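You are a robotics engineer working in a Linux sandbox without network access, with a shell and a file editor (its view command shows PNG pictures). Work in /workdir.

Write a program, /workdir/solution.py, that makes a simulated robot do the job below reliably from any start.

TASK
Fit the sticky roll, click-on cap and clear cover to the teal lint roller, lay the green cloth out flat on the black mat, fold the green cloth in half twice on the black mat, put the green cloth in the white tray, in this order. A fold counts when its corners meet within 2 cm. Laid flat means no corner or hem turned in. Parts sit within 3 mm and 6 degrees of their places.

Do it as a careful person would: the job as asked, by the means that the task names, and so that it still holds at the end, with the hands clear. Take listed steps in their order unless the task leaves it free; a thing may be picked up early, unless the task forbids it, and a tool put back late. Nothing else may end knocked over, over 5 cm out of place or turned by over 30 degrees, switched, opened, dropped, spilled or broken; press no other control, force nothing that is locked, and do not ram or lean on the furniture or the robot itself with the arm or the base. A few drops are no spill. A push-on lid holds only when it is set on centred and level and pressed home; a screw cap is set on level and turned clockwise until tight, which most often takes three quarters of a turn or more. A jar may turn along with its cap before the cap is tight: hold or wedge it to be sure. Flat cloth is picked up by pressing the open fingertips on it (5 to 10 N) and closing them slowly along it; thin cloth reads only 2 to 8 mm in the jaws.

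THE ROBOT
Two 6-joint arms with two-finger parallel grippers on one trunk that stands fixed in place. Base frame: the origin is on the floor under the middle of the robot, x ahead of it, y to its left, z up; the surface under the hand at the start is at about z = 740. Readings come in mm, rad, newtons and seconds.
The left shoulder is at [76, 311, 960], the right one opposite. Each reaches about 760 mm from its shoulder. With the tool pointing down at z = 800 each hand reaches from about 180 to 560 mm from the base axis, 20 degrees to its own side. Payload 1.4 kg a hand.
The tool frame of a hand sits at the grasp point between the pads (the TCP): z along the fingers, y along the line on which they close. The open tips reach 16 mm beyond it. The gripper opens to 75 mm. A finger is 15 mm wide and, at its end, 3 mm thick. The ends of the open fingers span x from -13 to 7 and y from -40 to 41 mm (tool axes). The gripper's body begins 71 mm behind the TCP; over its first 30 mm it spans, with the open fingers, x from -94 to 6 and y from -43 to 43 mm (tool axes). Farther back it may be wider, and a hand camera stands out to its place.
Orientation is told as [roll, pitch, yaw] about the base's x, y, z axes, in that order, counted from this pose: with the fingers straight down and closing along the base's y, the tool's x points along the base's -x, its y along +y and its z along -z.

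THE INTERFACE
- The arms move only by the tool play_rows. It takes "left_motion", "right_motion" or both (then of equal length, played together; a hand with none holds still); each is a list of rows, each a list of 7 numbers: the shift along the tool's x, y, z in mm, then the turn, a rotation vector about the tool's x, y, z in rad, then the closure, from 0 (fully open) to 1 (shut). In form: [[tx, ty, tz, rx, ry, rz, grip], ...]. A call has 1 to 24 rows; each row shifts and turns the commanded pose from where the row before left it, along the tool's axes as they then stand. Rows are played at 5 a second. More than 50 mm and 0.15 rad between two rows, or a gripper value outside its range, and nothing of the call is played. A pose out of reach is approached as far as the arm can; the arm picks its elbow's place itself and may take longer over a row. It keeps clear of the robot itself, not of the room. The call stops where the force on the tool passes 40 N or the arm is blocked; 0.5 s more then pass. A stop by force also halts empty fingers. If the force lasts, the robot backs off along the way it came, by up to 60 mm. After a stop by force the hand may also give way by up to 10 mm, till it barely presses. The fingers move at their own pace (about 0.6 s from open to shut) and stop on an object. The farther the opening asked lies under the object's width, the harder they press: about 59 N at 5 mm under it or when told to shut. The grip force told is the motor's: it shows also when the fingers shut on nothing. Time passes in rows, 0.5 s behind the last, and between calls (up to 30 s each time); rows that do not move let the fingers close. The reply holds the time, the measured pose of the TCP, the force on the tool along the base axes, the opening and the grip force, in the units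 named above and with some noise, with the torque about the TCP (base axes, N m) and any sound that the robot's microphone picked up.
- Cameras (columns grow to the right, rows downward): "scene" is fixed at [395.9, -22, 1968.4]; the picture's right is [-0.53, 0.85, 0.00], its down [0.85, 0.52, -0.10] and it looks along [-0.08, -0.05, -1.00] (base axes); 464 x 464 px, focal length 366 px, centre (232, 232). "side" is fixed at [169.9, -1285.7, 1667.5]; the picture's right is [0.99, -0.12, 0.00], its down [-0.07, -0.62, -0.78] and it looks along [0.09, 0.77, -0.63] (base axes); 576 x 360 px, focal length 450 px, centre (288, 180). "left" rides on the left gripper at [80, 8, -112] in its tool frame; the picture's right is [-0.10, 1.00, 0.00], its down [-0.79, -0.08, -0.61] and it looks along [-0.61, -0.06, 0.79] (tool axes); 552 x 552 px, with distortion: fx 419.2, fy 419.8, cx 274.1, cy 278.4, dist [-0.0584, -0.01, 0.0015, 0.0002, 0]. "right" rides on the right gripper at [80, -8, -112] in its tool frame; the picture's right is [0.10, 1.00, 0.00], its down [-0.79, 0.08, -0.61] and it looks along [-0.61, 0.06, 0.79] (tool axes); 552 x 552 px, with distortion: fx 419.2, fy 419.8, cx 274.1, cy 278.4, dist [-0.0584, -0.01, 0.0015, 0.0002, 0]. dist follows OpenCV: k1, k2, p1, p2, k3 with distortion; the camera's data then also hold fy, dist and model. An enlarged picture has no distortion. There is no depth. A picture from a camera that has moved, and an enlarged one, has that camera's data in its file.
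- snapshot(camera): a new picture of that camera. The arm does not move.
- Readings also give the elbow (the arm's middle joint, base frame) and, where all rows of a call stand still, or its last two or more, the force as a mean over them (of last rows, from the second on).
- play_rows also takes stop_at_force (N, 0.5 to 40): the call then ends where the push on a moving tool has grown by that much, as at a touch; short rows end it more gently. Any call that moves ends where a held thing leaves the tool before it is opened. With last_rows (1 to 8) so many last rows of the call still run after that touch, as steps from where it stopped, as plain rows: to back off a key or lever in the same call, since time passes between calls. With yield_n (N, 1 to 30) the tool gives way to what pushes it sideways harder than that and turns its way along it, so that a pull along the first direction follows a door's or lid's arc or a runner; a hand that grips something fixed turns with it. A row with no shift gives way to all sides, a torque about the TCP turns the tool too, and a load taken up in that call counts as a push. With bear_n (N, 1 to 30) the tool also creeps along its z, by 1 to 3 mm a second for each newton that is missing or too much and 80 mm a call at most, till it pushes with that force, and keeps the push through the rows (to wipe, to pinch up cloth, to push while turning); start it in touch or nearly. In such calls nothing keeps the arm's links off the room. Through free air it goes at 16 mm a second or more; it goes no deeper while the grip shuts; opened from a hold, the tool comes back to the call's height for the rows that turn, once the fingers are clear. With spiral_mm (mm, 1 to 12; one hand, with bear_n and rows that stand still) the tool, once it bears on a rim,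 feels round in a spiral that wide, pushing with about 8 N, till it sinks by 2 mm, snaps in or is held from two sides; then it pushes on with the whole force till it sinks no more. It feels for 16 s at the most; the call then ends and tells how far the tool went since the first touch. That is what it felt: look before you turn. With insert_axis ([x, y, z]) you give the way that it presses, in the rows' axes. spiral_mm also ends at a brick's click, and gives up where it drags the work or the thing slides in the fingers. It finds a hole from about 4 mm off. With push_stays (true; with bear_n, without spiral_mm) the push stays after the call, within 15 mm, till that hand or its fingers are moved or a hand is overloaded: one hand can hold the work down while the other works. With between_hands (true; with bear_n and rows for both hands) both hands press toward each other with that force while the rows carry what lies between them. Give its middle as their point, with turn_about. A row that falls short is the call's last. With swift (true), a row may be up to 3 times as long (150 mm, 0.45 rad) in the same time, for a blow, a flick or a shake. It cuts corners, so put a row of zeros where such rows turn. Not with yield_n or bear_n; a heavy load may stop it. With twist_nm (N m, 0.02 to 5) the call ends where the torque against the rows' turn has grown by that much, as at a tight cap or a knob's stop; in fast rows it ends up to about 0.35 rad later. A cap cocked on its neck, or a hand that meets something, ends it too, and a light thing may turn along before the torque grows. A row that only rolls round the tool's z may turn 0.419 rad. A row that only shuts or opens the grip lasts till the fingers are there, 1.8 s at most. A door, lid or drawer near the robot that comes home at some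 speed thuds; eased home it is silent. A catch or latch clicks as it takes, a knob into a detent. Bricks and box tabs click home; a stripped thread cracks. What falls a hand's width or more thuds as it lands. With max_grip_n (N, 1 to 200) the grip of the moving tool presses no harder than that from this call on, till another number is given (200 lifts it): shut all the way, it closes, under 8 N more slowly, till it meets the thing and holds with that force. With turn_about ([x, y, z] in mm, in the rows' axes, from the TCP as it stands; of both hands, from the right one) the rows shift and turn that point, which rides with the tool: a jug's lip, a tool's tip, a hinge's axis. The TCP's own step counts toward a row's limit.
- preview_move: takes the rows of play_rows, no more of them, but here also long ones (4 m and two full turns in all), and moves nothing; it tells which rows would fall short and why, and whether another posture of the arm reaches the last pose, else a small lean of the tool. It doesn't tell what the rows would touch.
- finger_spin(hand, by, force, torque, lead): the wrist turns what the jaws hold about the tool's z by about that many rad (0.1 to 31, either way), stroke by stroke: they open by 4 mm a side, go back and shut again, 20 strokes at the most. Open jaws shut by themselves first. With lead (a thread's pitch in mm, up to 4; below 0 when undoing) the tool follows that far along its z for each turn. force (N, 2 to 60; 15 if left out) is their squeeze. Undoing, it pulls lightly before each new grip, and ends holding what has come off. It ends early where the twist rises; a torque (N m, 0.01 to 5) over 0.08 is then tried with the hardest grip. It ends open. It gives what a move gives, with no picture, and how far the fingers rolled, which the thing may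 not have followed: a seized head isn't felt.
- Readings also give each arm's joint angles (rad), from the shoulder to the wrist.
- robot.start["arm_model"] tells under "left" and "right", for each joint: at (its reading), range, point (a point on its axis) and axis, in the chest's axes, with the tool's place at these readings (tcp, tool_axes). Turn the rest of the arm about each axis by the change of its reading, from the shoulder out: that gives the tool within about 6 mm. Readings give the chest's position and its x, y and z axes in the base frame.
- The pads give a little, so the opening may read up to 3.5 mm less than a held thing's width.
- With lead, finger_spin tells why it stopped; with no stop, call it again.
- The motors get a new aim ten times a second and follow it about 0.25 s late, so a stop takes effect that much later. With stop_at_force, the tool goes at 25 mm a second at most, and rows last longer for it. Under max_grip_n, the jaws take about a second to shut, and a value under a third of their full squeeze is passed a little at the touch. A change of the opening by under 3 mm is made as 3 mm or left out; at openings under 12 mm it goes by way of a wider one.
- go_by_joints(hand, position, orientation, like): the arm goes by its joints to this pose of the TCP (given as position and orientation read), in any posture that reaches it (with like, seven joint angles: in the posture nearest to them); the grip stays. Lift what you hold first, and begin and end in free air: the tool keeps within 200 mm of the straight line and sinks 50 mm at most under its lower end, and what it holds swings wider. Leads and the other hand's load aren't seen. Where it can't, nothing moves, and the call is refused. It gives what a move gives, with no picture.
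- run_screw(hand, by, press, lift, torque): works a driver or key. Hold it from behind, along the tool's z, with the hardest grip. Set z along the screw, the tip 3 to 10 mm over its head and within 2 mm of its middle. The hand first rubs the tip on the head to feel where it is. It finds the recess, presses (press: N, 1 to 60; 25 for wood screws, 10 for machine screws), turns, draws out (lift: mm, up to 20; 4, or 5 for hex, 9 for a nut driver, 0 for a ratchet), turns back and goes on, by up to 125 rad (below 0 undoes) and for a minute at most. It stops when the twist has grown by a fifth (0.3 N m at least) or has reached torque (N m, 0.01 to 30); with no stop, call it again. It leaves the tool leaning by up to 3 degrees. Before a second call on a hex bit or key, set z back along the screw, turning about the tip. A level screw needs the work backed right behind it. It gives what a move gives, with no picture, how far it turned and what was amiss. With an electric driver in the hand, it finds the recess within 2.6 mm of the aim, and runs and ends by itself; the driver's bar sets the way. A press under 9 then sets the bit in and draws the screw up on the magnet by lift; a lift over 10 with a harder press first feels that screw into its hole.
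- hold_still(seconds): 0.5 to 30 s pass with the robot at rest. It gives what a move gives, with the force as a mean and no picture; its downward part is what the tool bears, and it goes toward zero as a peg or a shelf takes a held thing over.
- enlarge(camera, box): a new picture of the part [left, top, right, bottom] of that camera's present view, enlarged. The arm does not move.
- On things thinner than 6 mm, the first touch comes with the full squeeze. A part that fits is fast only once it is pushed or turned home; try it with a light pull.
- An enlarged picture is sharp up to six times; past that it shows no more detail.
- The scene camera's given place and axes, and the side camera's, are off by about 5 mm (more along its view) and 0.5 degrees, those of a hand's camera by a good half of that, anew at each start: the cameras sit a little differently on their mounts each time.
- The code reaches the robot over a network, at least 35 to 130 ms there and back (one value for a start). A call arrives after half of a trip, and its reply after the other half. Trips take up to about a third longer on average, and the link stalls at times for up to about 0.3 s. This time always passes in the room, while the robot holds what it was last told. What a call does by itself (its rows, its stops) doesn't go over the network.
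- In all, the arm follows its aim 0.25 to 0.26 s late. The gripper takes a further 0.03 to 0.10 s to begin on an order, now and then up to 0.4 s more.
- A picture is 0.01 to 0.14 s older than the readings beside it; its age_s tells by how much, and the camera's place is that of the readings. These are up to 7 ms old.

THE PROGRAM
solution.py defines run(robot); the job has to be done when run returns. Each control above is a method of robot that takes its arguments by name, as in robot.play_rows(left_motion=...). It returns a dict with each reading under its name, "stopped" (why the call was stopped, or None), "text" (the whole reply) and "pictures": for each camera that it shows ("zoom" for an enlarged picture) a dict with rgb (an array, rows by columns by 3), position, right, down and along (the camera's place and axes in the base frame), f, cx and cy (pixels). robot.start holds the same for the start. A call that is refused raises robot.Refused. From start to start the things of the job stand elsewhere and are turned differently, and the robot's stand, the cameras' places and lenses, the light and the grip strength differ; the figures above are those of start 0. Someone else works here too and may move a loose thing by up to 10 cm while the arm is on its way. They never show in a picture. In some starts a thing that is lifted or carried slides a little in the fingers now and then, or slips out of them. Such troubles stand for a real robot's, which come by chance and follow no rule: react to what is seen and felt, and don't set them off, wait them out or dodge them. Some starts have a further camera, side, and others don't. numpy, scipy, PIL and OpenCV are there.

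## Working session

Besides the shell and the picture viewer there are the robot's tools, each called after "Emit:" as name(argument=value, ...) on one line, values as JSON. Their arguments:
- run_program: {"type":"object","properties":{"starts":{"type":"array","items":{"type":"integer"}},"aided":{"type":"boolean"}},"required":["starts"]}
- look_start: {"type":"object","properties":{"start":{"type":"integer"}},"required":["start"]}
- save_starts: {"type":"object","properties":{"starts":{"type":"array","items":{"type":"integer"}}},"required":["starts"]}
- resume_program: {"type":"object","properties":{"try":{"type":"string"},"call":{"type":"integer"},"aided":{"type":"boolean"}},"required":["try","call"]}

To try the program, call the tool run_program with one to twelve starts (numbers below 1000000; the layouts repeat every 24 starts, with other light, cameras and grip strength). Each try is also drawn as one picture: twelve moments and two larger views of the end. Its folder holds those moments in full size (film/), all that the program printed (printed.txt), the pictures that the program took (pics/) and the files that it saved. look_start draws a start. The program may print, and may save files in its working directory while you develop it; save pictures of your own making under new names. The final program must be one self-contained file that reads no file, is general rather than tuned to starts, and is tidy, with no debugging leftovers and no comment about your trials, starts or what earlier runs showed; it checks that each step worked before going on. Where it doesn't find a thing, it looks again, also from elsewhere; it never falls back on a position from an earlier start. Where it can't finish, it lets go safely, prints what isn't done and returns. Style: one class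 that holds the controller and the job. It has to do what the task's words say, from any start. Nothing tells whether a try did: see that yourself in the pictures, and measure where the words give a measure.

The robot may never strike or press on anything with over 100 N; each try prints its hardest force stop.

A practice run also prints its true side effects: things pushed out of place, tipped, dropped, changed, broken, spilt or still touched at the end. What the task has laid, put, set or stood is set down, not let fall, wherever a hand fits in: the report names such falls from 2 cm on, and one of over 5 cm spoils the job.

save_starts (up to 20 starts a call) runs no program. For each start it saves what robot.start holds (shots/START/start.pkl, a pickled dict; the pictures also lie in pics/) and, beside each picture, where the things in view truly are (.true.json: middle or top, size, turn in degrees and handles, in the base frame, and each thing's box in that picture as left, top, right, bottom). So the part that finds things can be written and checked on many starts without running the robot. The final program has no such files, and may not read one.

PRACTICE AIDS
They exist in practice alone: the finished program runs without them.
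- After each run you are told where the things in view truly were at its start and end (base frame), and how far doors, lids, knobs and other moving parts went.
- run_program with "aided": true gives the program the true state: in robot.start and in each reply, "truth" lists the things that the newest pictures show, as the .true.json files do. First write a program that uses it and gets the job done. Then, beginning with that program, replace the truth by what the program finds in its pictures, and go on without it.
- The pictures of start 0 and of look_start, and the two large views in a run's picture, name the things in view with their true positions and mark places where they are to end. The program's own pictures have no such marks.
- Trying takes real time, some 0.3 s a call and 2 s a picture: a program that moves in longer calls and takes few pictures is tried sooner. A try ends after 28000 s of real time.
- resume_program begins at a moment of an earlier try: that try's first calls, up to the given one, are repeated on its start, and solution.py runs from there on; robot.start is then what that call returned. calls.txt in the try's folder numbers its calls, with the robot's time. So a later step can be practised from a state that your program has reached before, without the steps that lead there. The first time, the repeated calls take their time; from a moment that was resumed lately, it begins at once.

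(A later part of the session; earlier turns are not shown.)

Emit:
run_program(starts=[0], aided=true)

```text
start 0: the program ran to its end; ended at 6 s after 9 calls; force stops 0; side effects: none; picture: runs/003_start0/film.png
truly, at the start (base frame, mm): teal lint roller middle [488.0, 79.0, 832.0], turned -100.0 degrees; sticky roll middle [644.0, 99.0, 790.0], turned -118.0 degrees; clear cover middle [478.0, 184.0, 800.0], turned -87.0 degrees; click-on cap middle [652.0, 204.0, 746.0], turned 73.0 degrees; green cloth middle [329.0, 167.0, 762.0], its own corners [[237.0, 199.0, 747.0], [329.0, 122.0, 741.0], [275.0, 91.0, 776.0], [427.0, 289.0, 746.0]], 23% lying open; black mat top [475.0, -205.0, 740.0], turned -90.0 degrees; cloth tray top [385.0, -585.0, 744.0], turned -90.0 degrees
truly, at the end (base frame, mm): teal lint roller middle [488.0, 79.0, 832.0], turned -100.0 degrees; sticky roll middle [644.0, 99.0, 790.0], turned -118.0 degrees; clear cover middle [478.0, 184.0, 800.0], turned -87.0 degrees; click-on cap middle [652.0, 204.0, 746.0], turned 73.0 degrees; green cloth middle [329.0, 167.0, 762.0], its own corners [[237.0, 199.0, 747.0], [329.0, 122.0, 741.0], [275.0, 91.0, 776.0], [427.0, 289.0, 746.0]], 23% lying open; black mat top [475.0, -205.0, 740.0], turned -90.0 degrees; cloth tray top [385.0, -585.0, 744.0], turned -90.0 degrees
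[110.8, -255.9, 1220.0]\nchest position: [0.1, -0.2, 960.1]\nchest axes: [[1.0, 0.0, 0.0], [0.0, 1.0, 0.0], [0.0, 0.0, 1.0]]', 'time': 5.8, 'left_position': [398.6, 189.6, 994.3], 'left_orientation': [-0.001, 0.0, 0.002], 'left_force': [-2.5, 0.6, 0.0], 'left_mean force': [-2.02, 0.83, -1.28], 'left_moment': [-0.06, -0.02, -0.02], 'left_gripper_width': 74.9, 'left_grip_force': 0.1, 'left_joint angles': [0.281, 0.515, 0.0, 1.117, 1.51, 1.569, 0.281], 'left_elbow': [203.8, 257.9, 1190.0], 'right_position': [256.6, -92.3, 1021.0], 'right_orientation': [0.01, -0.003, 0.005], 'right_force': [1.0, -0.4, 0.5], 'right_mean force': [0.06, 0.16, 0.1], 'right_moment': [-0.04, 0.01, 0.02], 'right_gripper_width': 74.9, 'right_grip_force': 0.1, 'right_joint angles': [0.71, 0.18, 0.0, 1.466, 1.487, 1.564, 0.705], 'right_elbow': [110.8, -255.9, 1220.0], 'chest position': [0.1, -0.2, 960.1], 'chest axes': [[1.0, 0.0, 0.0], [0.0, 1.0, 0.0], [0.0, 0.0, 1.0]], 'truth': [{'name': 'teal lint roller', 'centre': [488.0, 79.0, 832.0], 'size': [68.0, 68.0, 184.0], 'yaw': -100.0, 'tilt': 0, 'foot_top_z': [740.0, 923.0]}, {'name': 'sticky roll', 'centre': [644.0, 99.0, 790.0], 'size': [48.0, 48.0, 100.0], 'yaw': -118.0, 'tilt': 0, 'foot_top_z': [740.0, 840.0]}, {'name': 'clear cover', 'centre': [478.0, 184.0, 800.0], 'size': [55.0, 55.0, 120.0], 'yaw': -87.0, 'tilt': 0, 'foot_top_z': [740.0, 860.0]}, {'name': 'click-on cap', 'centre': [652.0, 204.0, 746.0], 'size': [42.0, 42.0, 13.0], 'yaw': 73.0, 'tilt': 0, 'foot_top_z': [740.0, 753.0]}, {'name': 'green cloth', 'centre': [329.0, 167.0, 762.0], 'corners': [[371.0, 83.0, 750.0], [427.0, 289.0, 746.0], [360.0, 291.0, 775.0], [275.0, 91.0, 776.0]], 'top_z': 803.0, 'own_corners': [[237.0, 199.0, 747.0], [329.0, 122.0, 741.0], [275.0, 91.0, 776.0], [427.0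, 289.0, 746.0]], 'lies_open': 0.23}, {'name': 'black mat', 'top': [475.0, -205.0, 740.0], 'size': [490.0, 440.0], 'yaw': -90.0}, {'name': 'cloth tray', 'top': [385.0, -585.0, 744.0], 'size': [209.0, 209.0], 'yaw': -90.0}], 'pictures': {}}
['Refused', '__class__', '__delattr__', '__dict__', '__dir__', '__doc__', '__eq__', '__firstlineno__', '__format__', '__ge__', '__getattr__', '__getattribute__', '__getstate__', '__gt__', '__hash__', '__init__', '__init_subclass__', '__le__', '__lt__', '__module__', '__ne__', '__new__', '__reduce__', '__reduce_ex__', '__repr__', '__setattr__', '__sizeof__', '__static_attributes__', '__str__', '__subclasshook__', '__weakref__', '_answer', '_n', 'start']
```

```bash
cd /workdir; ls -R runs/003_start0; cat runs/003_start0/calls.txt; cut -c1-700 runs/003_start0/printed.txt | head -130
```

```text
runs/003_start0:
calls.txt
film
film.png
pics
printed.txt
solution.py

runs/003_start0/film:
00_0s.png
01_0s.png
02_0s.png
03_6s.png
04_6s.png
05_6s.png
06_6s.png
07_6s.png
08_6s.png
09_6s.png
10_6s.png
11_6s.png

runs/003_start0/pics:
000_left.json
000_left.png
000_right.json
000_right.png
000_scene.json
000_scene.png
000_side.json
000_side.png
001_zoom.json
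001_zoom.png
002_zoom.json
002_zoom.png
003_zoom.json
003_zoom.png
004_zoom.json
004_zoom.png
005_zoom.json
005_zoom.png
007_left.json
007_left.png
1 0.1 s enlarge
2 0.2 s enlarge
3 0.3 s enlarge
4 0.4 s enlarge
5 0.5 s enlarge
6 4.0 s play_rows
7 4.1 s snapshot
8 4.2 s preview_move
9 5.8 s hold_still
dict_keys(['stopped', 'text', 'time', 'left_position', 'left_orientation', 'left_force', 'left_moment', 'left_gripper_width', 'left_grip_force', 'left_joint angles', 'left_elbow', 'right_position', 'right_orientation', 'right_force', 'right_moment', 'right_gripper_width', 'right_grip_force', 'right_joint angles', 'right_elbow', 'chest position', 'chest axes', 'truth', 'pictures', 'arm_model'])
[{'name': 'teal lint roller', 'centre': [488.0, 79.0, 832.0], 'size': [68.0, 68.0, 184.0], 'yaw': -100.0, 'tilt': 0, 'foot_top_z': [740.0, 923.0]}, {'name': 'sticky roll', 'centre': [644.0, 99.0, 790.0], 'size': [48.0, 48.0, 100.0], 'yaw': -118.0, 'tilt': 0, 'foot_top_z': [740.0, 840.0]}, {'name': 'clear cover', 'centre': [478.0, 184.0, 800.0], 'size': [55.0, 55.0, 120.0], 'yaw': -87.0, 'tilt': 0, 'foot_top_z': [740.0, 860.0]}, {'name': 'click-on cap', 'centre': [652.0, 204.0, 746.0], 'size': [42.0, 42.0, 13.0], 'yaw': 73.0, 'tilt': 0, 'foot_top_z': [740.0, 753.0]}, {'name': 'green cloth', 'centre': [329.0, 167.0, 762.0], 'corners': [[371.0, 83.0, 750.0], [427.0, 289.0, 746.0], [360.0, 291.0
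4.50 times; it has an f, cx and cy of its own
{'position': array([  169.9, -1285.7,  1667.5]), 'right': array([ 0.9933, -0.1154,  0.    ]), 'down': array([-0.0726, -0.6247, -0.7774]), 'along': array([ 0.0897,  0.7723, -0.6289]), 'f': 2023.4, 'cx': 9.0, 'cy': 450.0, 'age_s': 0.03} (360, 576, 3)
4.64 times; it has an f, cx and cy of its own
{'position': array([ 395.9,  -22. , 1968.4]), 'right': array([-0.5253,  0.8509,  0.    ]), 'down': array([ 0.847 ,  0.5228, -0.0964]), 'along': array([-0.0821, -0.0507, -0.9953]), 'f': 1700.2, 'cx': 125.3, 'cy': -269.1, 'age_s': 0.028} (464, 464, 3)
{'position': array([ 178.6,  474.9, 1110.7]), 'right': array([0.0951, 0.9954, 0.0118]), 'down': array([ 0.7904, -0.0827,  0.607 ]), 'along': array([ 0.6051, -0.0483, -0.7946]), 'f': 389.0, 'cx': 274.0, 'cy': 280.0, 'age_s': 0.015} (552, 552, 3)
time: 4.0
left_position: [398.3, 189.6, 994.3]
left_orientation: [-0.001, 0.002, 0.002]
left_force: [-2.2, 1.4, -2.4]
left_moment: [-0.01, -0.02, -0.04]
left_gripper_width: 74.9
left_grip_force: 0.1
left_joint angles: [0.281, 0.515, 0.0, 1.117, 1.51, 1.569, 0.281]
left_elbow: [203.8, 257.9, 1190.0]
right_position: [256.6, -92.4, 1021.0]
right_orientation: [0.01, -0.003, 0.005]
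right_force: [0.6, -0.4, 0.1]
right_moment: [-0.02, 0.02, 0.03]
right_gripper_width: 74.9
right_grip_force: 0.2
right_joint angles: [0.71, 0.18, 0.0, 1.466, 1.487, 1.564, 0.705]
right_elbow: [110.8, -255.9, 1220.0]
left joints allow a turn about the tool's z of: [2.443, -1.745]
chest position: [0.1, -0.2, 960.1]
chest axes: [[1.0, 0.0, 0.0], [0.0, 1.0, 0.0], [0.0, 0.0, 1.0]] [] dict_keys(['stopped', 'text', 'time', 'left_position', 'left_orientation', 'left_force', 'left_moment', 'left_gripper_width', 'left_grip_force', 'left_joint angles', 'left_elbow', 'right_position', 'right_orientation', 'right_force', 'right_moment', 'right_gripper_width', 'right_grip_force', 'right_joint angles', 'right_elbow', "left joints allow a turn about the tool's z of", 'chest position', 'chest axes', 'truth', 'pictures'])
[{'name': 'teal lint roller', 'centre': [488.0, 79.0, 832.0], 'size': [68.0, 68.0, 184.0], 'yaw': -100.0, 'tilt': 0, 'foot_top_z': [740.0, 923.0]}, {'name': 'sticky roll', 'centre': [644.0, 99.0, 790.0], 'size': [48.0, 48.0, 100.0], 'yaw': -118.0, 'tilt': 0, 'foot_top_z': [740.0, 840.0]}, {'name': 'clear cover', 'centre': [478.0, 184.0, 800.0], 'size': [55.0, 55.0, 120.0], 'yaw': -87.0, 'tilt': 0, 'foot_top_z': [740.0, 860.0]}, {'name': 'click-on cap', 'centre': [652.0, 204.0, 746.0], 'size': [42.0, 42.0, 13.0], 'yaw': 73.0, 'tilt': 0, 'foot_top_z': [740.0, 753.0]}, {'name': 'green cloth', 'centre': [329.0, 167.0, 762.0], 'corners': [[371.0, 83.0, 750.0], [427.0, 289.0, 746.0], [360.0, 291.0
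taken
{'stopped': None, 'text': 'left hand would fall short: row 1, 2 (row 1: joint 4 at its end (1 is at the shoulder); short by 290.0 mm and 0.0 rad; no clear posture reaches the last pose from here)', 'left hand would fall short': 'row 1, 2 (row 1: joint 4 at its end (1 is at the shoulder); short by 290.0 mm and 0.0 rad; no clear posture reaches the last pose from here)', 'truth': [{'name': 'teal lint roller', 'centre': [488.0, 79.0, 832.0], 'size': [68.0, 68.0, 184.0], 'yaw': -100.0, 'tilt': 0, 'foot_top_z': [740.0, 923.0]}, {'name': 'sticky roll', 'centre': [644.0, 99.0, 790.0], 'size': [48.0, 48.0, 100.0], 'yaw': -118.0, 'tilt': 0, 'foot_top_z': [740.0, 840.0]}, {'name': 'clear cover', 'cent
{'stopped': None, 'text': 'time: 5.8\nleft_position: [398.6, 189.6, 994.3]\nleft_orientation: [-0.001, 0.0, 0.002]\nleft_force: [-2.5, 0.6, 0.0]\nleft_mean force: [-2.02, 0.83, -1.28]\nleft_moment: [-0.06, -0.02, -0.02]\nleft_gripper_width: 74.9\nleft_grip_force: 0.1\nleft_joint angles: [0.281, 0.515, 0.0, 1.117, 1.51, 1.569, 0.281]\nleft_elbow: [203.8, 257.9, 1190.0]\nright_position: [256.6, -92.3, 1021.0]\nright_orientation: [0.01, -0.003, 0.005]\nright_force: [1.0, -0.4, 0.5]\nright_mean force: [0.06, 0.16, 0.1]\nright_moment: [-0.04, 0.01, 0.02]\nright_gripper_width: 74.9\nright_grip_force: 0.1\nright_joint angles: [0.71, 0.18, 0.0, 1.466, 1.487, 1.564, 0.705]\nright_elbow: [110.8, -255.
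['Refused', '__class__', '__delattr__', '__dict__', '__dir__', '__doc__', '__eq__', '__firstlineno__', '__format__', '__ge__', '__getattr__', '__getattribute__', '__getstate__', '__gt__', '__hash__', '__init__', '__init_subclass__', '__le__', '__lt__', '__module__', '__ne__', '__new__', '__reduce__', '__reduce_ex__', '__repr__', '__setattr__', '__sizeof__', '__static_attributes__', '__str__', '__subclasshook__', '__weakref__', '_answer', '_n', 'start']
```

View /workdir/runs/003_start0/film.png

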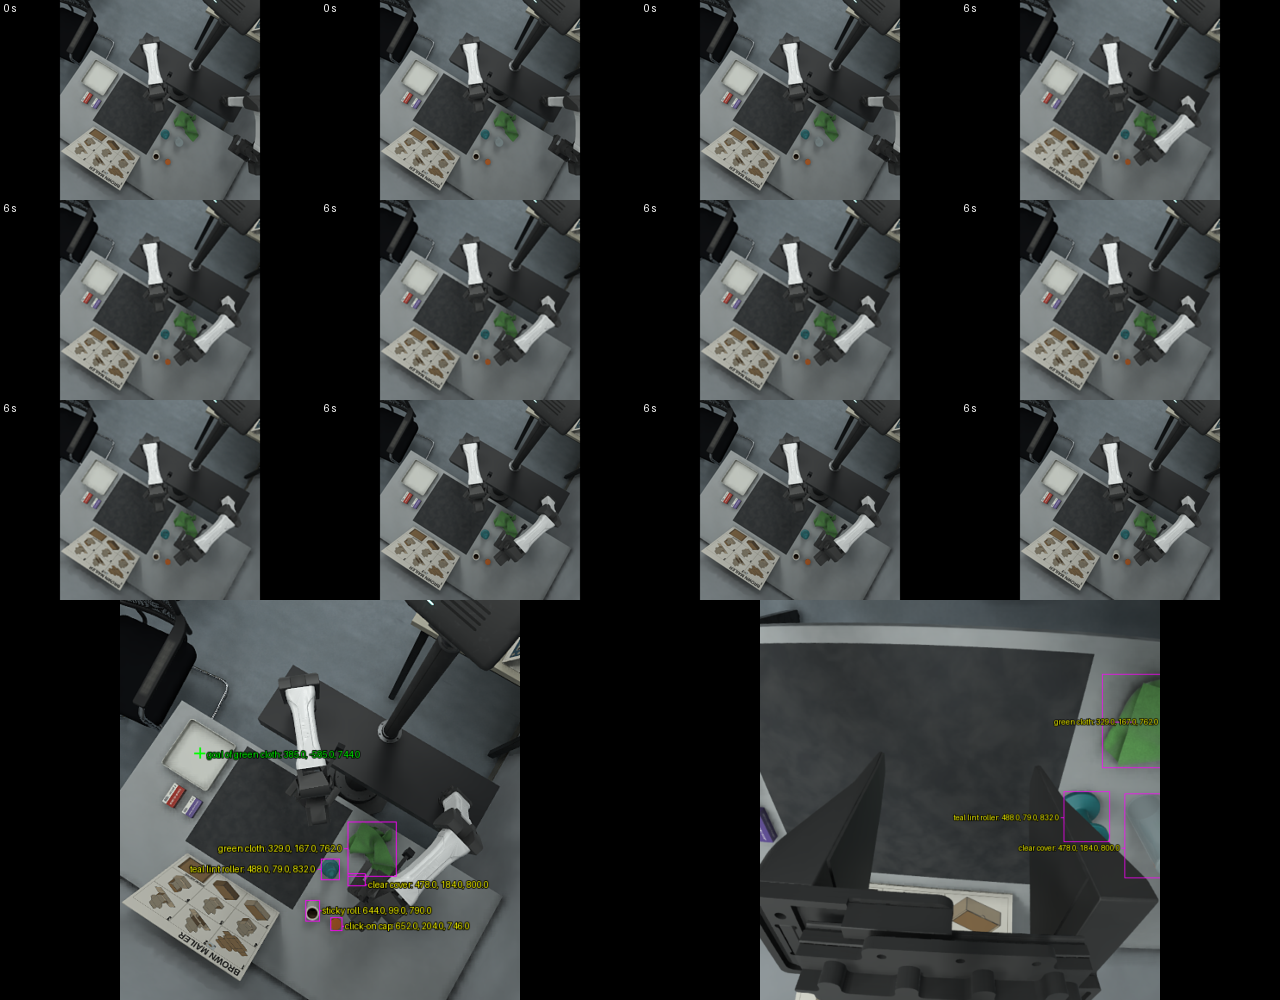

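```bash
cd /workdir; cat > dev/tile.py <<'E'
import sys, cv2, numpy as np
# usage: tile.py out cols height files...
out=sys.argv[1]; cols=int(sys.argv[2]); H=int(sys.argv[3]); fs=sys.argv[4:]
ims=[]
for f in fs:
    im=cv2.imread(f)
    s=H/im.shape[0]
    im=cv2.resize(im,None,fx=s,fy=s,interpolation=cv2.INTER_AREA if s<1 else cv2.INTER_CUBIC)
    p=f.split('/')
    cv2.putText(im,(p[-3].split('_')[-1]+' ' if len(p)>2 else '')+p[-1][:-4],(3,14),0,0.45,(0,255,255),1)
    ims.append(im)
W=max(i.shape[1] for i in ims)
rows=(len(ims)+cols-1)//cols
M=np.zeros((rows*H,cols*W,3),np.uint8)
for k,i in enumerate(ims):
    r,c=divmod(k,cols); M[r*H:r*H+i.shape[0],c*W:c*W+i.shape[1]]=i[:H]
cv2.imwrite(out,M)
E
P=runs/003_start0/pics; python3 dev/tile.py dev/t.png 2 600 $P/001_zoom.png $P/002_zoom.png $P/003_zoom.png $P/007_left.png
```

```text
(no output)
```

View /workdir/dev/t.png

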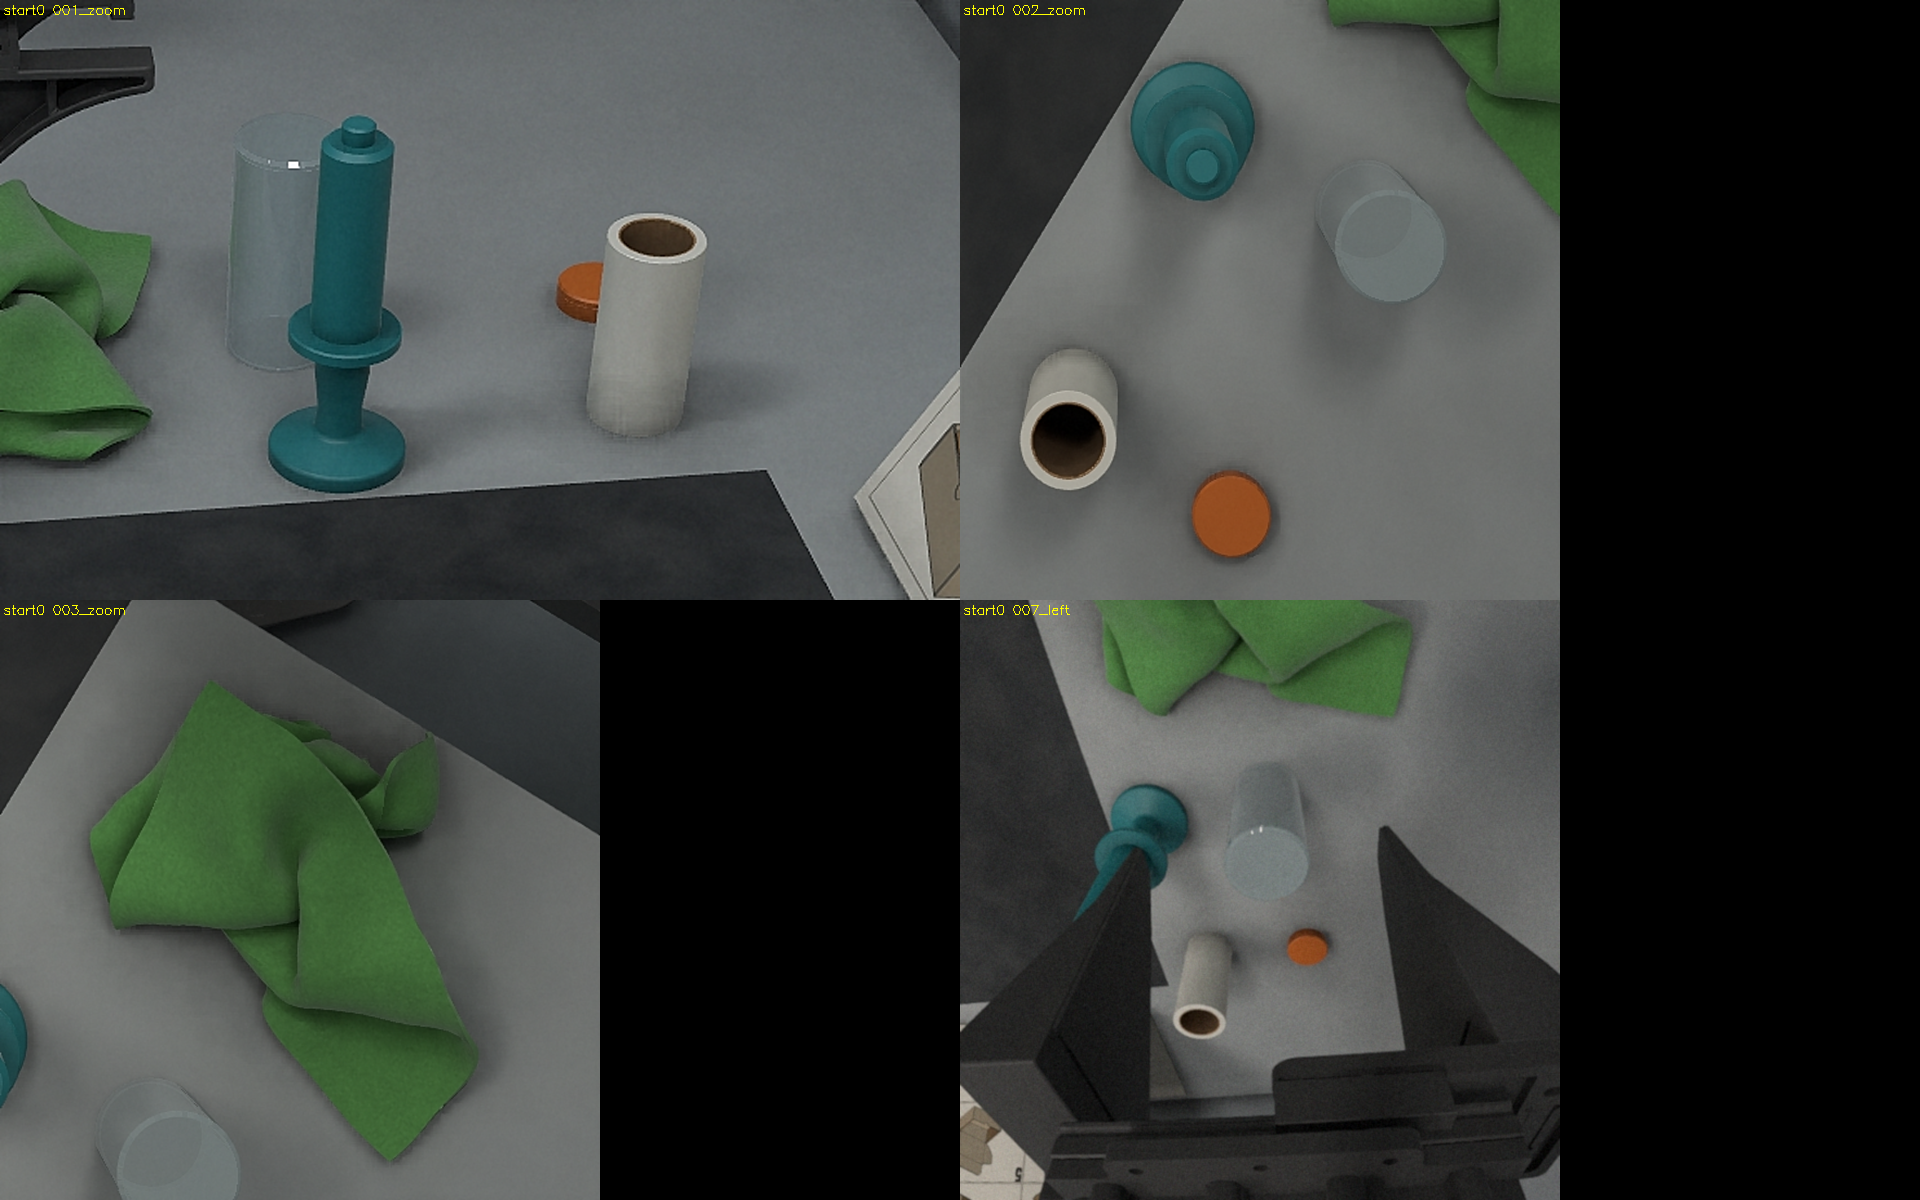

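```bash
cd /workdir; cat > dev/kin.py <<'E'
import pickle, numpy as np
from scipy.spatial.transform import Rotation as Rot
DOWN=np.diag([-1.,1,-1])
def rv(v): return Rot.from_rotvec(v).as_matrix()
class Kin:
    def __init__(s,m,chest):
        s.at=np.array(m['at']); s.rng=np.array(m['range']); s.pt=np.array(m['point'])+chest; s.ax=np.array(m['axis'],float)
        s.tcp=np.array(m['tcp'])+chest; s.R=Rot.from_matrix(np.array(m['tool_axes']).T).as_matrix()
        s.J=[i for i in range(7) if s.rng[i,1]>s.rng[i,0]]
        for i in s.J: s.ax[i]/=np.linalg.norm(s.ax[i])
    def fk(s,q,jac=False):
        R=np.eye(3); t=np.zeros(3); P=[];A=[]
        for i in s.J:
            P.append(R@s.pt[i]+t); A.append(R@s.ax[i])
            r=rv(s.ax[i]*(q[i]-s.at[i])); t=t+R@(s.pt[i]-r@s.pt[i]); R=R@r
        p=R@s.tcp+t
        if jac: return p,R@s.R,np.array(P),np.array(A)
        return p,R@s.R
    def ik(s,p,R,q0):
        q=np.array(q0,float)
        for k in range(60):
            c,Rc,P,A=s.fk(q,True)
            e=np.r_[p-c,200*Rot.from_matrix(R@Rc.T).as_rotvec()]
            if np.linalg.norm(e)<0.1: break
            Jm=np.vstack([np.cross(A,c-P).T,200*A.T])
            d=np.linalg.solve(Jm.T@Jm+50*np.eye(6),Jm.T@e)
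            d*=min(1,0.4/np.abs(d).max())
            q[s.J]+=d; q=np.clip(q,s.rng[:,0],s.rng[:,1])
        return q,np.linalg.norm(e)
if __name__=='__main__':
    d=pickle.load(open('shots/0/start.pkl','rb'))
    K=Kin(d['arm_model']['left'],np.array(d['chest position']))
    np.set_printoptions(precision=2,suppress=True,linewidth=150)
    p,R=K.fk([0.281, 0.515, 0.0, 1.117, 1.51, 1.569, 0.281]); print(p,Rot.from_matrix(R@DOWN.T).as_euler('xyz'))
    p,R,P,A=K.fk([0,0,0,np.pi/2,0,np.pi/2,0],True); print(p,R,P,A,sep='\n')
    for z in [745,800,850,930,980,1030,1080]:
        o=[]
        for tilt in [-20,0,10,20,30,45,60,75,90]:
            ok=[];q=np.array([0,0.5,0,1.1,1.3,1.57,0])
            for r in range(100,800,10):
                qq,e=K.ik(np.array([60+r,300,z]),rv([0,-np.radians(tilt),0])@DOWN,q)
                if e<0.5 and qq[3]>0.25: ok.append(r); q=qq
            o.append(f"{tilt}:{min(ok)}-{max(ok)}" if ok else f"{tilt}:-")
        print(z,*o)
E
python3 dev/kin.py
```

```text
[398.42 189.11 994.53] [-0.  0. -0.]
[ 565.41  299.76 1239.94]
[[-0.  0.  1.]
 [-0.  1. -0.]
 [-1. -0. -0.]]
[[  60.1   299.8   919.2 ]
 [  80.1   299.77  960.1 ]
 [  80.04  299.76 1224.06]
 [ 325.14  299.78 1284.08]
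 [ 399.1   299.77 1323.51]
 [ 434.44  299.75 1283.96]]
[[ 0.  0. -1.]
 [ 0.  1.  0.]
 [ 0.  1.  0.]
 [ 0.  1.  0.]
 [ 0. -0.  1.]
 [-1.  0.  0.]]
745 -20:100-400 0:100-490 10:100-530 20:150-570 30:190-610 45:250-670 60:330-710 75:470-740 90:590-740
800 -20:100-390 0:100-480 10:100-520 20:100-570 30:150-610 45:240-670 60:300-720 75:420-750 90:560-760
850 -20:100-370 0:100-470 10:100-510 20:100-560 30:100-600 45:140-660 60:280-720 75:340-750 90:530-770
930 -20:100-290 0:100-430 10:100-480 20:100-530 30:100-570 45:100-640 60:170-700 75:290-750 90:390-770
980 -20:- 0:100-380 10:100-450 20:100-500 30:100-550 45:100-620 60:130-690 75:210-740 90:320-770
1030 -20:- 0:170-270 10:110-390 20:100-470 30:100-520 45:100-590 60:100-660 75:170-720 90:230-760
1080 -20:- 0:- 10:- 20:150-400 30:100-480 45:100-560 60:100-640 75:110-700 90:200-750
```

```bash
cd /workdir; cat > solution.py <<'E'
import numpy as np, json, time
from scipy.spatial.transform import Rotation as Rot
DOWN=np.diag([-1.,1,-1])
np.set_printoptions(precision=1,suppress=True,linewidth=170)
def rv(v): return Rot.from_rotvec(v).as_matrix()
def pose(r,h): return np.array(r[h+'_position']),Rot.from_euler('xyz',r[h+'_orientation']).as_matrix()@DOWN
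def ori(yaw,tilt): return rv([0,0,np.radians(yaw)])@rv([0,-np.radians(tilt),0])@DOWN
def run(robot):
    cmd={h:pose(robot.start,h) for h in ['left','right']}
    def show(r,h,tag):
        p,R=pose(r,h)
        print(tag,r['time'],'cmd',cmd[h][0],'err',p-cmd[h][0],np.degrees(Rot.from_matrix(R@cmd[h][1].T).as_rotvec()),'F',r[h+'_force'],r['stopped'],[l for l in r['text'].split('\n') if not l.startswith(('left_','right_','chest','time'))])
    def go(h,p,R,step=30,g=0,**k):
        p0,R0=cmd[h]; p=np.array(p,float)
        w=Rot.from_matrix(R0.T@R).as_rotvec()
        n=int(max(1,np.ceil(np.linalg.norm(p-p0)/step),np.ceil(np.linalg.norm(w)/0.12)))
        rows=[list((R0@rv(w*i/n)).T@(p-p0)/n)+list(w/n)+[g] for i in range(n)]
        for i in range(0,n,24): r=getattr(robot,'play_rows')(**{h+'_motion':rows[i:i+24]},**k)
        cmd[h]=(p,R); show(r,h,'go'); return r
    for i in range(3): go('right',*cmd['right'])
    h='right'
    for p,R in [([400,-200,950],ori(0,0)),([400,-200,850],ori(0,0)),([400,-200,950],ori(0,0)),([550,-200,850],ori(0,30)),([500,-200,900],ori(40,20)),([400,-150,900],ori(-40,10)),([350,-300,950],ori(0,-15)),([600,-200,900],ori(0,45))]:
        go(h,p,R); robot.snapshot(camera=h); robot.enlarge(camera='side',box=[180,30,480,217]); robot.snapshot(camera='scene')
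    p=cmd[h][0].copy(); R=cmd[h][1]
    for d in [[1,0,0]]*5+[[-1,0,0]]*5+[[0,1,0]]*6+[[0,-1,0]]*6+[[0,0,1]]*6+[[0,0,-1]]*8:
        p=p+d; go(h,p,R)
    go(h,[450,-200,850],ori(0,0),g=1); robot.snapshot(camera=h)
    go(h,[450,-200,780],ori(0,0),g=1); 
    r=go(h,[450,-200,720],ori(0,0),g=1,step=5,stop_at_force=6); print(r['text']);robot.enlarge(camera='side',box=[250,100,450,225])
    cmd[h]=pose(r,h)
    go(h,*cmd[h],g=1);go(h,*cmd[h],g=1)
    go(h,[450,-200,850],ori(0,0),g=1)
    go(h,[450,-200,770],ori(0,0),g=0)
    r=robot.play_rows(right_motion=[[0,0,0,0,0,0,0]]*10,bear_n=7); print(r['text']);robot.enlarge(camera='side',box=[250,100,450,225]); robot.snapshot(camera=h)
    cmd[h]=pose(r,h)
    go(h,*cmd[h]);go(h,*cmd[h])
    go(h,[450,-200,850],ori(0,0),g=0)
E
```

```text
(no output)
```

Emit:
run_program(starts=[0], aided=true)

```text
start 0: the program ran to its end; ended at 67 s after 86 calls; force stops 0; side effects: none; picture: runs/004_start0/film.png
truly, at the start (base frame, mm): teal lint roller middle [488.0, 79.0, 832.0], turned -100.0 degrees; sticky roll middle [644.0, 99.0, 790.0], turned -118.0 degrees; clear cover middle [478.0, 184.0, 800.0], turned -87.0 degrees; click-on cap middle [652.0, 204.0, 746.0], turned 73.0 degrees; green cloth middle [329.0, 167.0, 762.0], its own corners [[237.0, 199.0, 747.0], [329.0, 122.0, 741.0], [275.0, 91.0, 776.0], [427.0, 289.0, 746.0]], 23% lying open; black mat top [475.0, -205.0, 740.0], turned -90.0 degrees; cloth tray top [385.0, -585.0, 744.0], turned -90.0 degrees
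truly, at the end (base frame, mm): teal lint roller middle [488.0, 79.0, 832.0], turned -100.0 degrees; sticky roll middle [644.0, 99.0, 790.0], turned -118.0 degrees; clear cover middle [478.0, 184.0, 800.0], turned -87.0 degrees; click-on cap middle [652.0, 204.0, 746.0], turned 73.0 degrees; green cloth middle [329.0, 167.0, 762.0], its own corners [[237.0, 199.0, 747.0], [329.0, 122.0, 741.0], [275.0, 91.0, 776.0], [427.0, 289.0, 746.0]], 23% lying open; black mat top [475.0, -205.0, 740.0], turned -90.0 degrees; cloth tray top [385.0, -585.0, 744.0], turned -90.0 degrees; upholstery soap pack middle [570.0, -495.0, 749.0], turned 0.0 degrees; mailer leaflet middle [824.0, -205.0, 873.0], turned -90.0 degrees; white tray middle [385.0, -585.0, 752.0], turned -90.0 degrees; chair glide pack middle [570.0, -580.0, 749.0], turned 0.0 degrees
7, -0.2, 0.2]
right_moment: [-0.04, 0.0, -0.01]
right_gripper_width: 0.0
right_grip_force: 43.0
right_joint angles: [0.223, 0.904, 0.0, 1.429, 0.792, 1.578, 0.22]
right_elbow: [282.0, -248.8, 1122.8]
right joints allow a turn about the tool's z of: [1.745, -2.269]
chest position: [0.1, -0.2, 960.1]
chest axes: [[1.0, 0.0, 0.0], [0.0, 1.0, 0.0], [0.0, 0.0, 1.0]]
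stopped in row 10 (right hand): the force on the tool changed by as much as was asked; the commanded pose now lies on the row's line, as far along as the tool got
go 57.8 cmd [ 455.1 -201.3  756.2] err [0.  0.1 0. ] [0. 0. 0.] F [-0.3, -0.1, 0.7] None ["right joints allow a turn about the tool's z of: [1.745, -2.269]"]
go 58.6 cmd [ 455.1 -201.3  756.2] err [0.  0.1 0. ] [0. 0. 0.] F [-0.1, -0.7, 1.2] None ["right joints allow a turn about the tool's z of: [1.745, -2.269]"]
go 60.0 cmd [ 450. -200.  850.] err [ -3.6  -1.1 -10.5] [-0.5  0.8  0.4] F [0.0, -0.3, -0.4] None ["right joints allow a turn about the tool's z of: [1.745, -2.269]"]
go 61.3 cmd [ 450. -200.  770.] err [ 3.9 -0.4  4.8] [ 0.1 -1.1  0. ] F [2.0, 1.0, 0.2] None ["right joints allow a turn about the tool's z of: [1.745, -2.269]"]
time: 63.9
left_position: [257.8, 468.5, 997.7]
left_orientation: [0.012, 0.007, 0.002]
left_force: [0.0, -0.4, -0.3]
left_mean force: [0.11, 0.09, 0.17]
left_moment: [-0.02, -0.04, 0.01]
left_gripper_width: 74.9
left_grip_force: 0.0
left_joint angles: [-0.6, 0.086, 0.0, 1.667, 1.388, 1.585, -0.599]
left_elbow: [94.9, 323.9, 1223.0]
right_position: [453.8, -200.1, 757.3]
right_orientation: [0.002, -0.017, 0.002]
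right_force: [-0.6, -0.6, 5.5]
right_mean force: [-1.0, -0.46, 3.02]
right_moment: [0.17, -0.01, -0.01]
right_gripper_width: 74.9
right_grip_force: 0.1
right_joint angles: [0.225, 0.897, 0.0, 1.436, 0.789, 1.573, 0.223]
right_elbow: [281.1, -249.1, 1125.1]
right joints allow a turn about the tool's z of: [1.745, -2.269]
chest position: [0.0, -0.2, 960.1]
chest axes: [[1.0, 0.0, 0.0001], [0.0, 1.0, 0.0], [-0.0001, 0.0, 1.0]]
go 64.9 cmd [ 453.8 -200.1  757.3] err [0.  0.1 0. ] [0. 0. 0.] F [-0.9, -1.4, 5.7] None ["right joints allow a turn about the tool's z of: [1.745, -2.269]"]
go 65.8 cmd [ 453.8 -200.1  757.3] err [0.  0.1 0. ] [0. 0. 0.] F [-0.3, -1.6, 5.6] None ["right joints allow a turn about the tool's z of: [1.745, -2.269]"]
go 67.3 cmd [ 450. -200.  850.] err [ -5.9  -3.2 -25.2] [-0.4  1.6 -0.1] F [-0.9, -0.1, -0.6] None ["right joints allow a turn about the tool's z of: [1.745, -2.269]"]
```

```bash
cd /workdir; R=$(ls -d runs/* | tail -1); echo $R; grep -v '^left_\|^chest' $R/printed.txt | cut -c1-260
```

```text
runs/004_start0
go 0.8 cmd [ 256.4  -92.4 1021. ] err [0.2 0.1 0. ] [0. 0. 0.] F [-0.1, -0.2, -0.4] None ["right joints allow a turn about the tool's z of: [1.396, -2.967]"]
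go 1.6 cmd [ 256.4  -92.4 1021. ] err [0.2 0.1 0. ] [0. 0. 0.] F [-0.3, 1.1, 0.6] None ["right joints allow a turn about the tool's z of: [1.396, -2.967]"]
go 2.5 cmd [ 256.4  -92.4 1021. ] err [0.2 0.1 0. ] [0. 0. 0.] F [-0.5, 0.3, 0.1] None ["right joints allow a turn about the tool's z of: [1.396, -2.967]"]
go 4.5 cmd [ 400. -200.  950.] err [-3.1  4.5  1.8] [0.  0.2 0. ] F [-4.0, -0.1, -1.7] None ["right joints allow a turn about the tool's z of: [1.745, -2.443]"]
go 6.3 cmd [ 400. -200.  850.] err [-0.2  3.2  7.2] [ 0.2 -0.7  0. ] F [0.2, 0.9, -0.1] None ["right joints allow a turn about the tool's z of: [1.745, -2.443]"]
go 8.0 cmd [ 400. -200.  950.] err [-2.1  2.2 -8.4] [-0.3  1.   0. ] F [-0.7, 0.2, -1.1] None ["right joints allow a turn about the tool's z of: [1.745, -2.443]"]
go 10.4 cmd [ 550. -200.  850.] err [2.  5.5 9.1] [ 0.7 -0.5  0.3] F [-0.8, 0.6, 0.3] None ["right joints allow a turn about the tool's z of: [1.92, -2.269]"]
go 12.5 cmd [ 500. -200.  900.] err [-0.8 -0.1 -9.7] [-0.5  0.8 -0.7] F [0.0, 0.7, -1.2] None ["right joints allow a turn about the tool's z of: [2.618, -1.571]"]
go 15.9 cmd [ 400. -150.  900.] err [ 2.4  1.6 -2.9] [0.3 0.2 0.2] F [2.6, 0.6, 0.4] None ["right joints allow a turn about the tool's z of: [0.873, -3.316]"]
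go 18.2 cmd [ 350. -300.  950.] err [0.6 2.4 1.9] [-0.  -1.  -0.3] F [-2.1, 0.2, -1.0] None ["right joints allow a turn about the tool's z of: [2.094, -2.094]"]
go 21.1 cmd [ 600. -200.  900.] err [0.3 2.  5.6] [0.3 0.1 0.2] F [-1.4, -0.1, -0.7] None ["right joints allow a turn about the tool's z of: [1.92, -2.269]"]
go 22.2 cmd [ 601. -200.  900.] err [-0.4  1.6  5.3] [0.2 0.  0.1] F [-1.0, -0.2, 0.4] None ["right joints allow a turn about the tool's z of: [1.92, -2.269]"]
go 23.1 cmd [ 602. -200.  900.] err [-1.5  1.7  2.9] [0.1 0.2 0.1] F [-1.1, 0.0, 0.3] None ["right joints allow a turn about the tool's z of: [1.92, -2.269]"]
go 23.9 cmd [ 603. -200.  900.] err [-2.6  1.   1. ] [0.1 0.4 0.1] F [-2.0, 0.0, -0.6] None ["right joints allow a turn about the tool's z of: [1.92, -2.269]"]
go 24.7 cmd [ 604. -200.  900.] err [-2.1  1.6  1.8] [0.1 0.2 0. ] F [-2.6, -0.8, 0.6] None ["right joints allow a turn about the tool's z of: [1.92, -2.269]"]
go 25.5 cmd [ 605. -200.  900.] err [-1.8  1.6  2.5] [0.2 0.1 0. ] F [-3.2, -0.1, -0.9] None ["right joints allow a turn about the tool's z of: [1.92, -2.269]"]
go 26.3 cmd [ 604. -200.  900.] err [-0.8  1.6  2.8] [0.2 0.  0.1] F [-1.5, -0.6, -0.6] None ["right joints allow a turn about the tool's z of: [1.92, -2.269]"]
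go 27.2 cmd [ 603. -200.  900.] err [0.3 1.5 2.9] [0.2 0.  0.1] F [0.3, -0.8, -0.1] None ["right joints allow a turn about the tool's z of: [1.92, -2.269]"]
go 28.0 cmd [ 602. -200.  900.] err [0.9 0.9 2.7] [ 0.1  0.1 -0.1] F [2.3, 1.2, 0.3] None ["right joints allow a turn about the tool's z of: [1.92, -2.269]"]
go 28.8 cmd [ 601. -200.  900.] err [1.7 1.3 2.4] [0.1 0.1 0.1] F [0.9, 0.0, 1.0] None ["right joints allow a turn about the tool's z of: [1.92, -2.269]"]
go 29.6 cmd [ 600. -200.  900.] err [ 0.8  1.1 -0.2] [0.1 0.5 0.1] F [2.5, -1.3, 0.9] None ["right joints allow a turn about the tool's z of: [1.92, -2.269]"]
go 30.4 cmd [ 600. -199.  900.] err [ 0.7  0.4 -1.7] [0.1 0.4 0.2] F [1.4, 0.1, 0.0] None ["right joints allow a turn about the tool's z of: [1.92, -2.269]"]
go 31.2 cmd [ 600. -198.  900.] err [ 0.5 -0.1 -2.2] [0.1 0.4 0.2] F [1.6, 0.5, 0.4] None ["right joints allow a turn about the tool's z of: [1.92, -2.269]"]
go 32.0 cmd [ 600. -197.  900.] err [-0.1  0.3 -2.3] [-0.   0.4  0.2] F [3.5, 0.6, 0.7] None ["right joints allow a turn about the tool's z of: [1.92, -2.269]"]
go 32.8 cmd [ 600. -196.  900.] err [-0.1 -0.4 -2.3] [-0.   0.5  0.3] F [1.3, -0.9, 0.0] None ["right joints allow a turn about the tool's z of: [1.92, -2.269]"]
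go 33.6 cmd [ 600. -195.  900.] err [-0.6  0.  -2.5] [-0.1  0.4  0.3] F [1.0, -0.9, -1.0] None ["right joints allow a turn about the tool's z of: [1.92, -2.269]"]
go 34.4 cmd [ 600. -194.  900.] err [-0.6 -0.9 -2.4] [-0.1  0.4  0.3] F [0.7, 0.4, -0.7] None ["right joints allow a turn about the tool's z of: [1.92, -2.269]"]
go 35.2 cmd [ 600. -195.  900.] err [-0.5  0.  -2.4] [-0.1  0.4  0.3] F [0.4, 0.3, 0.2] None ["right joints allow a turn about the tool's z of: [1.92, -2.269]"]
go 36.1 cmd [ 600. -196.  900.] err [-0.1  0.5 -2.3] [-0.1  0.4  0.3] F [1.6, -0.2, 0.0] None ["right joints allow a turn about the tool's z of: [1.92, -2.269]"]
go 36.9 cmd [ 600. -197.  900.] err [ 0.   1.1 -2.3] [-0.1  0.4  0.3] F [1.2, -0.5, 0.3] None ["right joints allow a turn about the tool's z of: [1.92, -2.269]"]
go 37.7 cmd [ 600. -198.  900.] err [-0.1  0.7 -2.8] [-0.   0.4  0.2] F [1.4, 0.9, -0.4] None ["right joints allow a turn about the tool's z of: [1.92, -2.269]"]
go 38.5 cmd [ 600. -199.  900.] err [-0.6  1.5 -3.5] [-0.2  0.5  0.1] F [2.4, -0.1, 0.0] None ["right joints allow a turn about the tool's z of: [1.92, -2.269]"]
go 39.4 cmd [ 600. -200.  900.] err [-0.6  2.1 -3.6] [-0.2  0.5  0. ] F [1.6, 0.4, -0.8] None ["right joints allow a turn about the tool's z of: [1.92, -2.269]"]
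go 40.1 cmd [ 600. -200.  901.] err [-0.4  2.2 -4.6] [-0.2  0.5  0. ] F [0.9, 0.3, -0.9] None ["right joints allow a turn about the tool's z of: [1.92, -2.269]"]
go 41.0 cmd [ 600. -200.  902.] err [-0.4  2.1 -5.6] [-0.2  0.5  0. ] F [2.1, 0.3, -0.1] None ["right joints allow a turn about the tool's z of: [1.92, -2.269]"]
go 41.9 cmd [ 600. -200.  903.] err [-0.5  1.2 -6.4] [-0.2  0.5  0. ] F [0.1, -0.5, -0.4] None ["right joints allow a turn about the tool's z of: [1.92, -2.269]"]
go 42.7 cmd [ 600. -200.  904.] err [-0.5  1.3 -7.3] [-0.2  0.5  0. ] F [1.1, -0.3, -0.6] None ["right joints allow a turn about the tool's z of: [1.92, -2.269]"]
go 43.5 cmd [ 600. -200.  905.] err [-0.6  1.2 -8.1] [-0.2  0.5  0. ] F [-0.7, 0.6, -1.3] None ["right joints allow a turn about the tool's z of: [1.92, -2.269]"]
go 44.3 cmd [ 600. -200.  906.] err [-0.6  1.2 -9.2] [-0.2  0.5  0. ] F [-2.0, -0.2, -0.9] None ["right joints allow a turn about the tool's z of: [1.92, -2.269]"]
go 45.1 cmd [ 600. -200.  905.] err [-0.6  1.6 -8.1] [-0.2  0.5  0. ] F [0.7, 0.0, -0.4] None ["right joints allow a turn about the tool's z of: [1.92, -2.269]"]
go 45.9 cmd [ 600. -200.  904.] err [-0.6  1.6 -7. ] [-0.2  0.5  0. ] F [0.5, 0.2, 0.0] None ["right joints allow a turn about the tool's z of: [1.92, -2.269]"]
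go 46.7 cmd [ 600. -200.  903.] err [-0.6  1.6 -6.1] [-0.2  0.5  0. ] F [1.5, -0.1, 0.3] None ["right joints allow a turn about the tool's z of: [1.92, -2.269]"]
go 47.5 cmd [ 600. -200.  902.] err [-0.6  1.7 -5.2] [-0.2  0.5  0. ] F [1.6, 0.5, 0.0] None ["right joints allow a turn about the tool's z of: [1.92, -2.269]"]
go 48.4 cmd [ 600. -200.  901.] err [-0.6  1.7 -4.3] [-0.2  0.5  0. ] F [1.8, 0.2, 0.3] None ["right joints allow a turn about the tool's z of: [1.92, -2.269]"]
go 49.2 cmd [ 600. -200.  900.] err [-0.5  1.7 -3.5] [-0.2  0.5  0. ] F [1.9, 1.2, 0.3] None ["right joints allow a turn about the tool's z of: [1.92, -2.269]"]
go 50.1 cmd [ 600. -200.  899.] err [-0.6  1.7 -2.5] [-0.2  0.5  0. ] F [1.6, 1.3, 0.1] None ["right joints allow a turn about the tool's z of: [1.92, -2.269]"]
go 51.0 cmd [ 600. -200.  898.] err [-0.1  1.6 -2. ] [-0.1  0.4  0.1] F [2.0, 0.1, 0.5] None ["right joints allow a turn about the tool's z of: [1.92, -2.269]"]
go 53.0 cmd [ 450. -200.  850.] err [ 2.2 -2.1  3.3] [-0.1 -0.7  0.1] F [-2.4, -0.8, -0.2] None ["right joints allow a turn about the tool's z of: [1.745, -2.269]"]
go 54.3 cmd [ 450. -200.  780.] err [ 5.7 -1.1  7.8] [ 0.  -1.2  0.1] F [0.8, -0.3, 1.7] None ["right joints allow a turn about the tool's z of: [1.745, -2.269]"]
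go 56.9 cmd [ 450. -200.  720.] err [ 5.1 -1.3 36.2] [-0.2 -1.   0.2] F [-0.7, -0.2, 0.2] stopped in row 10 (right hand): the force on the tool changed by as much as was asked; the commanded pose now lies on the row's line, as far along as the tool got ["right
time: 56.9
right_position: [455.1, -201.3, 756.2]
right_orientation: [-0.004, -0.017, 0.003]
right_force: [-0.7, -0.2, 0.2]
right_moment: [-0.04, 0.0, -0.01]
right_gripper_width: 0.0
right_grip_force: 43.0
right_joint angles: [0.223, 0.904, 0.0, 1.429, 0.792, 1.578, 0.22]
right_elbow: [282.0, -248.8, 1122.8]
right joints allow a turn about the tool's z of: [1.745, -2.269]
stopped in row 10 (right hand): the force on the tool changed by as much as was asked; the commanded pose now lies on the row's line, as far along as the tool got
go 57.8 cmd [ 455.1 -201.3  756.2] err [0.  0.1 0. ] [0. 0. 0.] F [-0.3, -0.1, 0.7] None ["right joints allow a turn about the tool's z of: [1.745, -2.269]"]
go 58.6 cmd [ 455.1 -201.3  756.2] err [0.  0.1 0. ] [0. 0. 0.] F [-0.1, -0.7, 1.2] None ["right joints allow a turn about the tool's z of: [1.745, -2.269]"]
go 60.0 cmd [ 450. -200.  850.] err [ -3.6  -1.1 -10.5] [-0.5  0.8  0.4] F [0.0, -0.3, -0.4] None ["right joints allow a turn about the tool's z of: [1.745, -2.269]"]
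go 61.3 cmd [ 450. -200.  770.] err [ 3.9 -0.4  4.8] [ 0.1 -1.1  0. ] F [2.0, 1.0, 0.2] None ["right joints allow a turn about the tool's z of: [1.745, -2.269]"]
time: 63.9
right_position: [453.8, -200.1, 757.3]
right_orientation: [0.002, -0.017, 0.002]
right_force: [-0.6, -0.6, 5.5]
right_mean force: [-1.0, -0.46, 3.02]
right_moment: [0.17, -0.01, -0.01]
right_gripper_width: 74.9
right_grip_force: 0.1
right_joint angles: [0.225, 0.897, 0.0, 1.436, 0.789, 1.573, 0.223]
right_elbow: [281.1, -249.1, 1125.1]
right joints allow a turn about the tool's z of: [1.745, -2.269]
go 64.9 cmd [ 453.8 -200.1  757.3] err [0.  0.1 0. ] [0. 0. 0.] F [-0.9, -1.4, 5.7] None ["right joints allow a turn about the tool's z of: [1.745, -2.269]"]
go 65.8 cmd [ 453.8 -200.1  757.3] err [0.  0.1 0. ] [0. 0. 0.] F [-0.3, -1.6, 5.6] None ["right joints allow a turn about the tool's z of: [1.745, -2.269]"]
go 67.3 cmd [ 450. -200.  850.] err [ -5.9  -3.2 -25.2] [-0.4  1.6 -0.1] F [-0.9, -0.1, -0.6] None ["right joints allow a turn about the tool's z of: [1.745, -2.269]"]
```

```bash
cd /workdir; P=runs/004_start0/pics; ls $P | grep png | tr '\n' ' '; python3 dev/tile.py dev/t.png 3 400 $P/006_zoom.png $P/018_zoom.png $P/022_zoom.png $P/026_zoom.png $P/034_zoom.png $P/076_zoom.png $P/017_right.png $P/033_right.png $P/073_right.png
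```

```text
000_left.png 000_right.png 000_scene.png 000_side.png 005_right.png 006_zoom.png 007_scene.png 009_right.png 010_zoom.png 011_scene.png 013_right.png 014_zoom.png 015_scene.png 017_right.png 018_zoom.png 019_scene.png 021_right.png 022_zoom.png 023_scene.png 025_right.png 026_zoom.png 027_scene.png 029_right.png 030_zoom.png 031_scene.png 033_right.png 034_zoom.png 035_scene.png 078_right.png 082_zoom.png 089_zoom.png 090_right.png [ WARN:0@0.111] global loadsave.cpp:275 findDecoder imread_('runs/004_start0/pics/076_zoom.png'): can't open/read file: check file path/integrity
Traceback (most recent call last):
  File "/workdir/dev/tile.py", line 7, in <module>
    s=H/im.shape[0]
        ^^^^^^^^
AttributeError: 'NoneType' object has no attribute 'shape'
```

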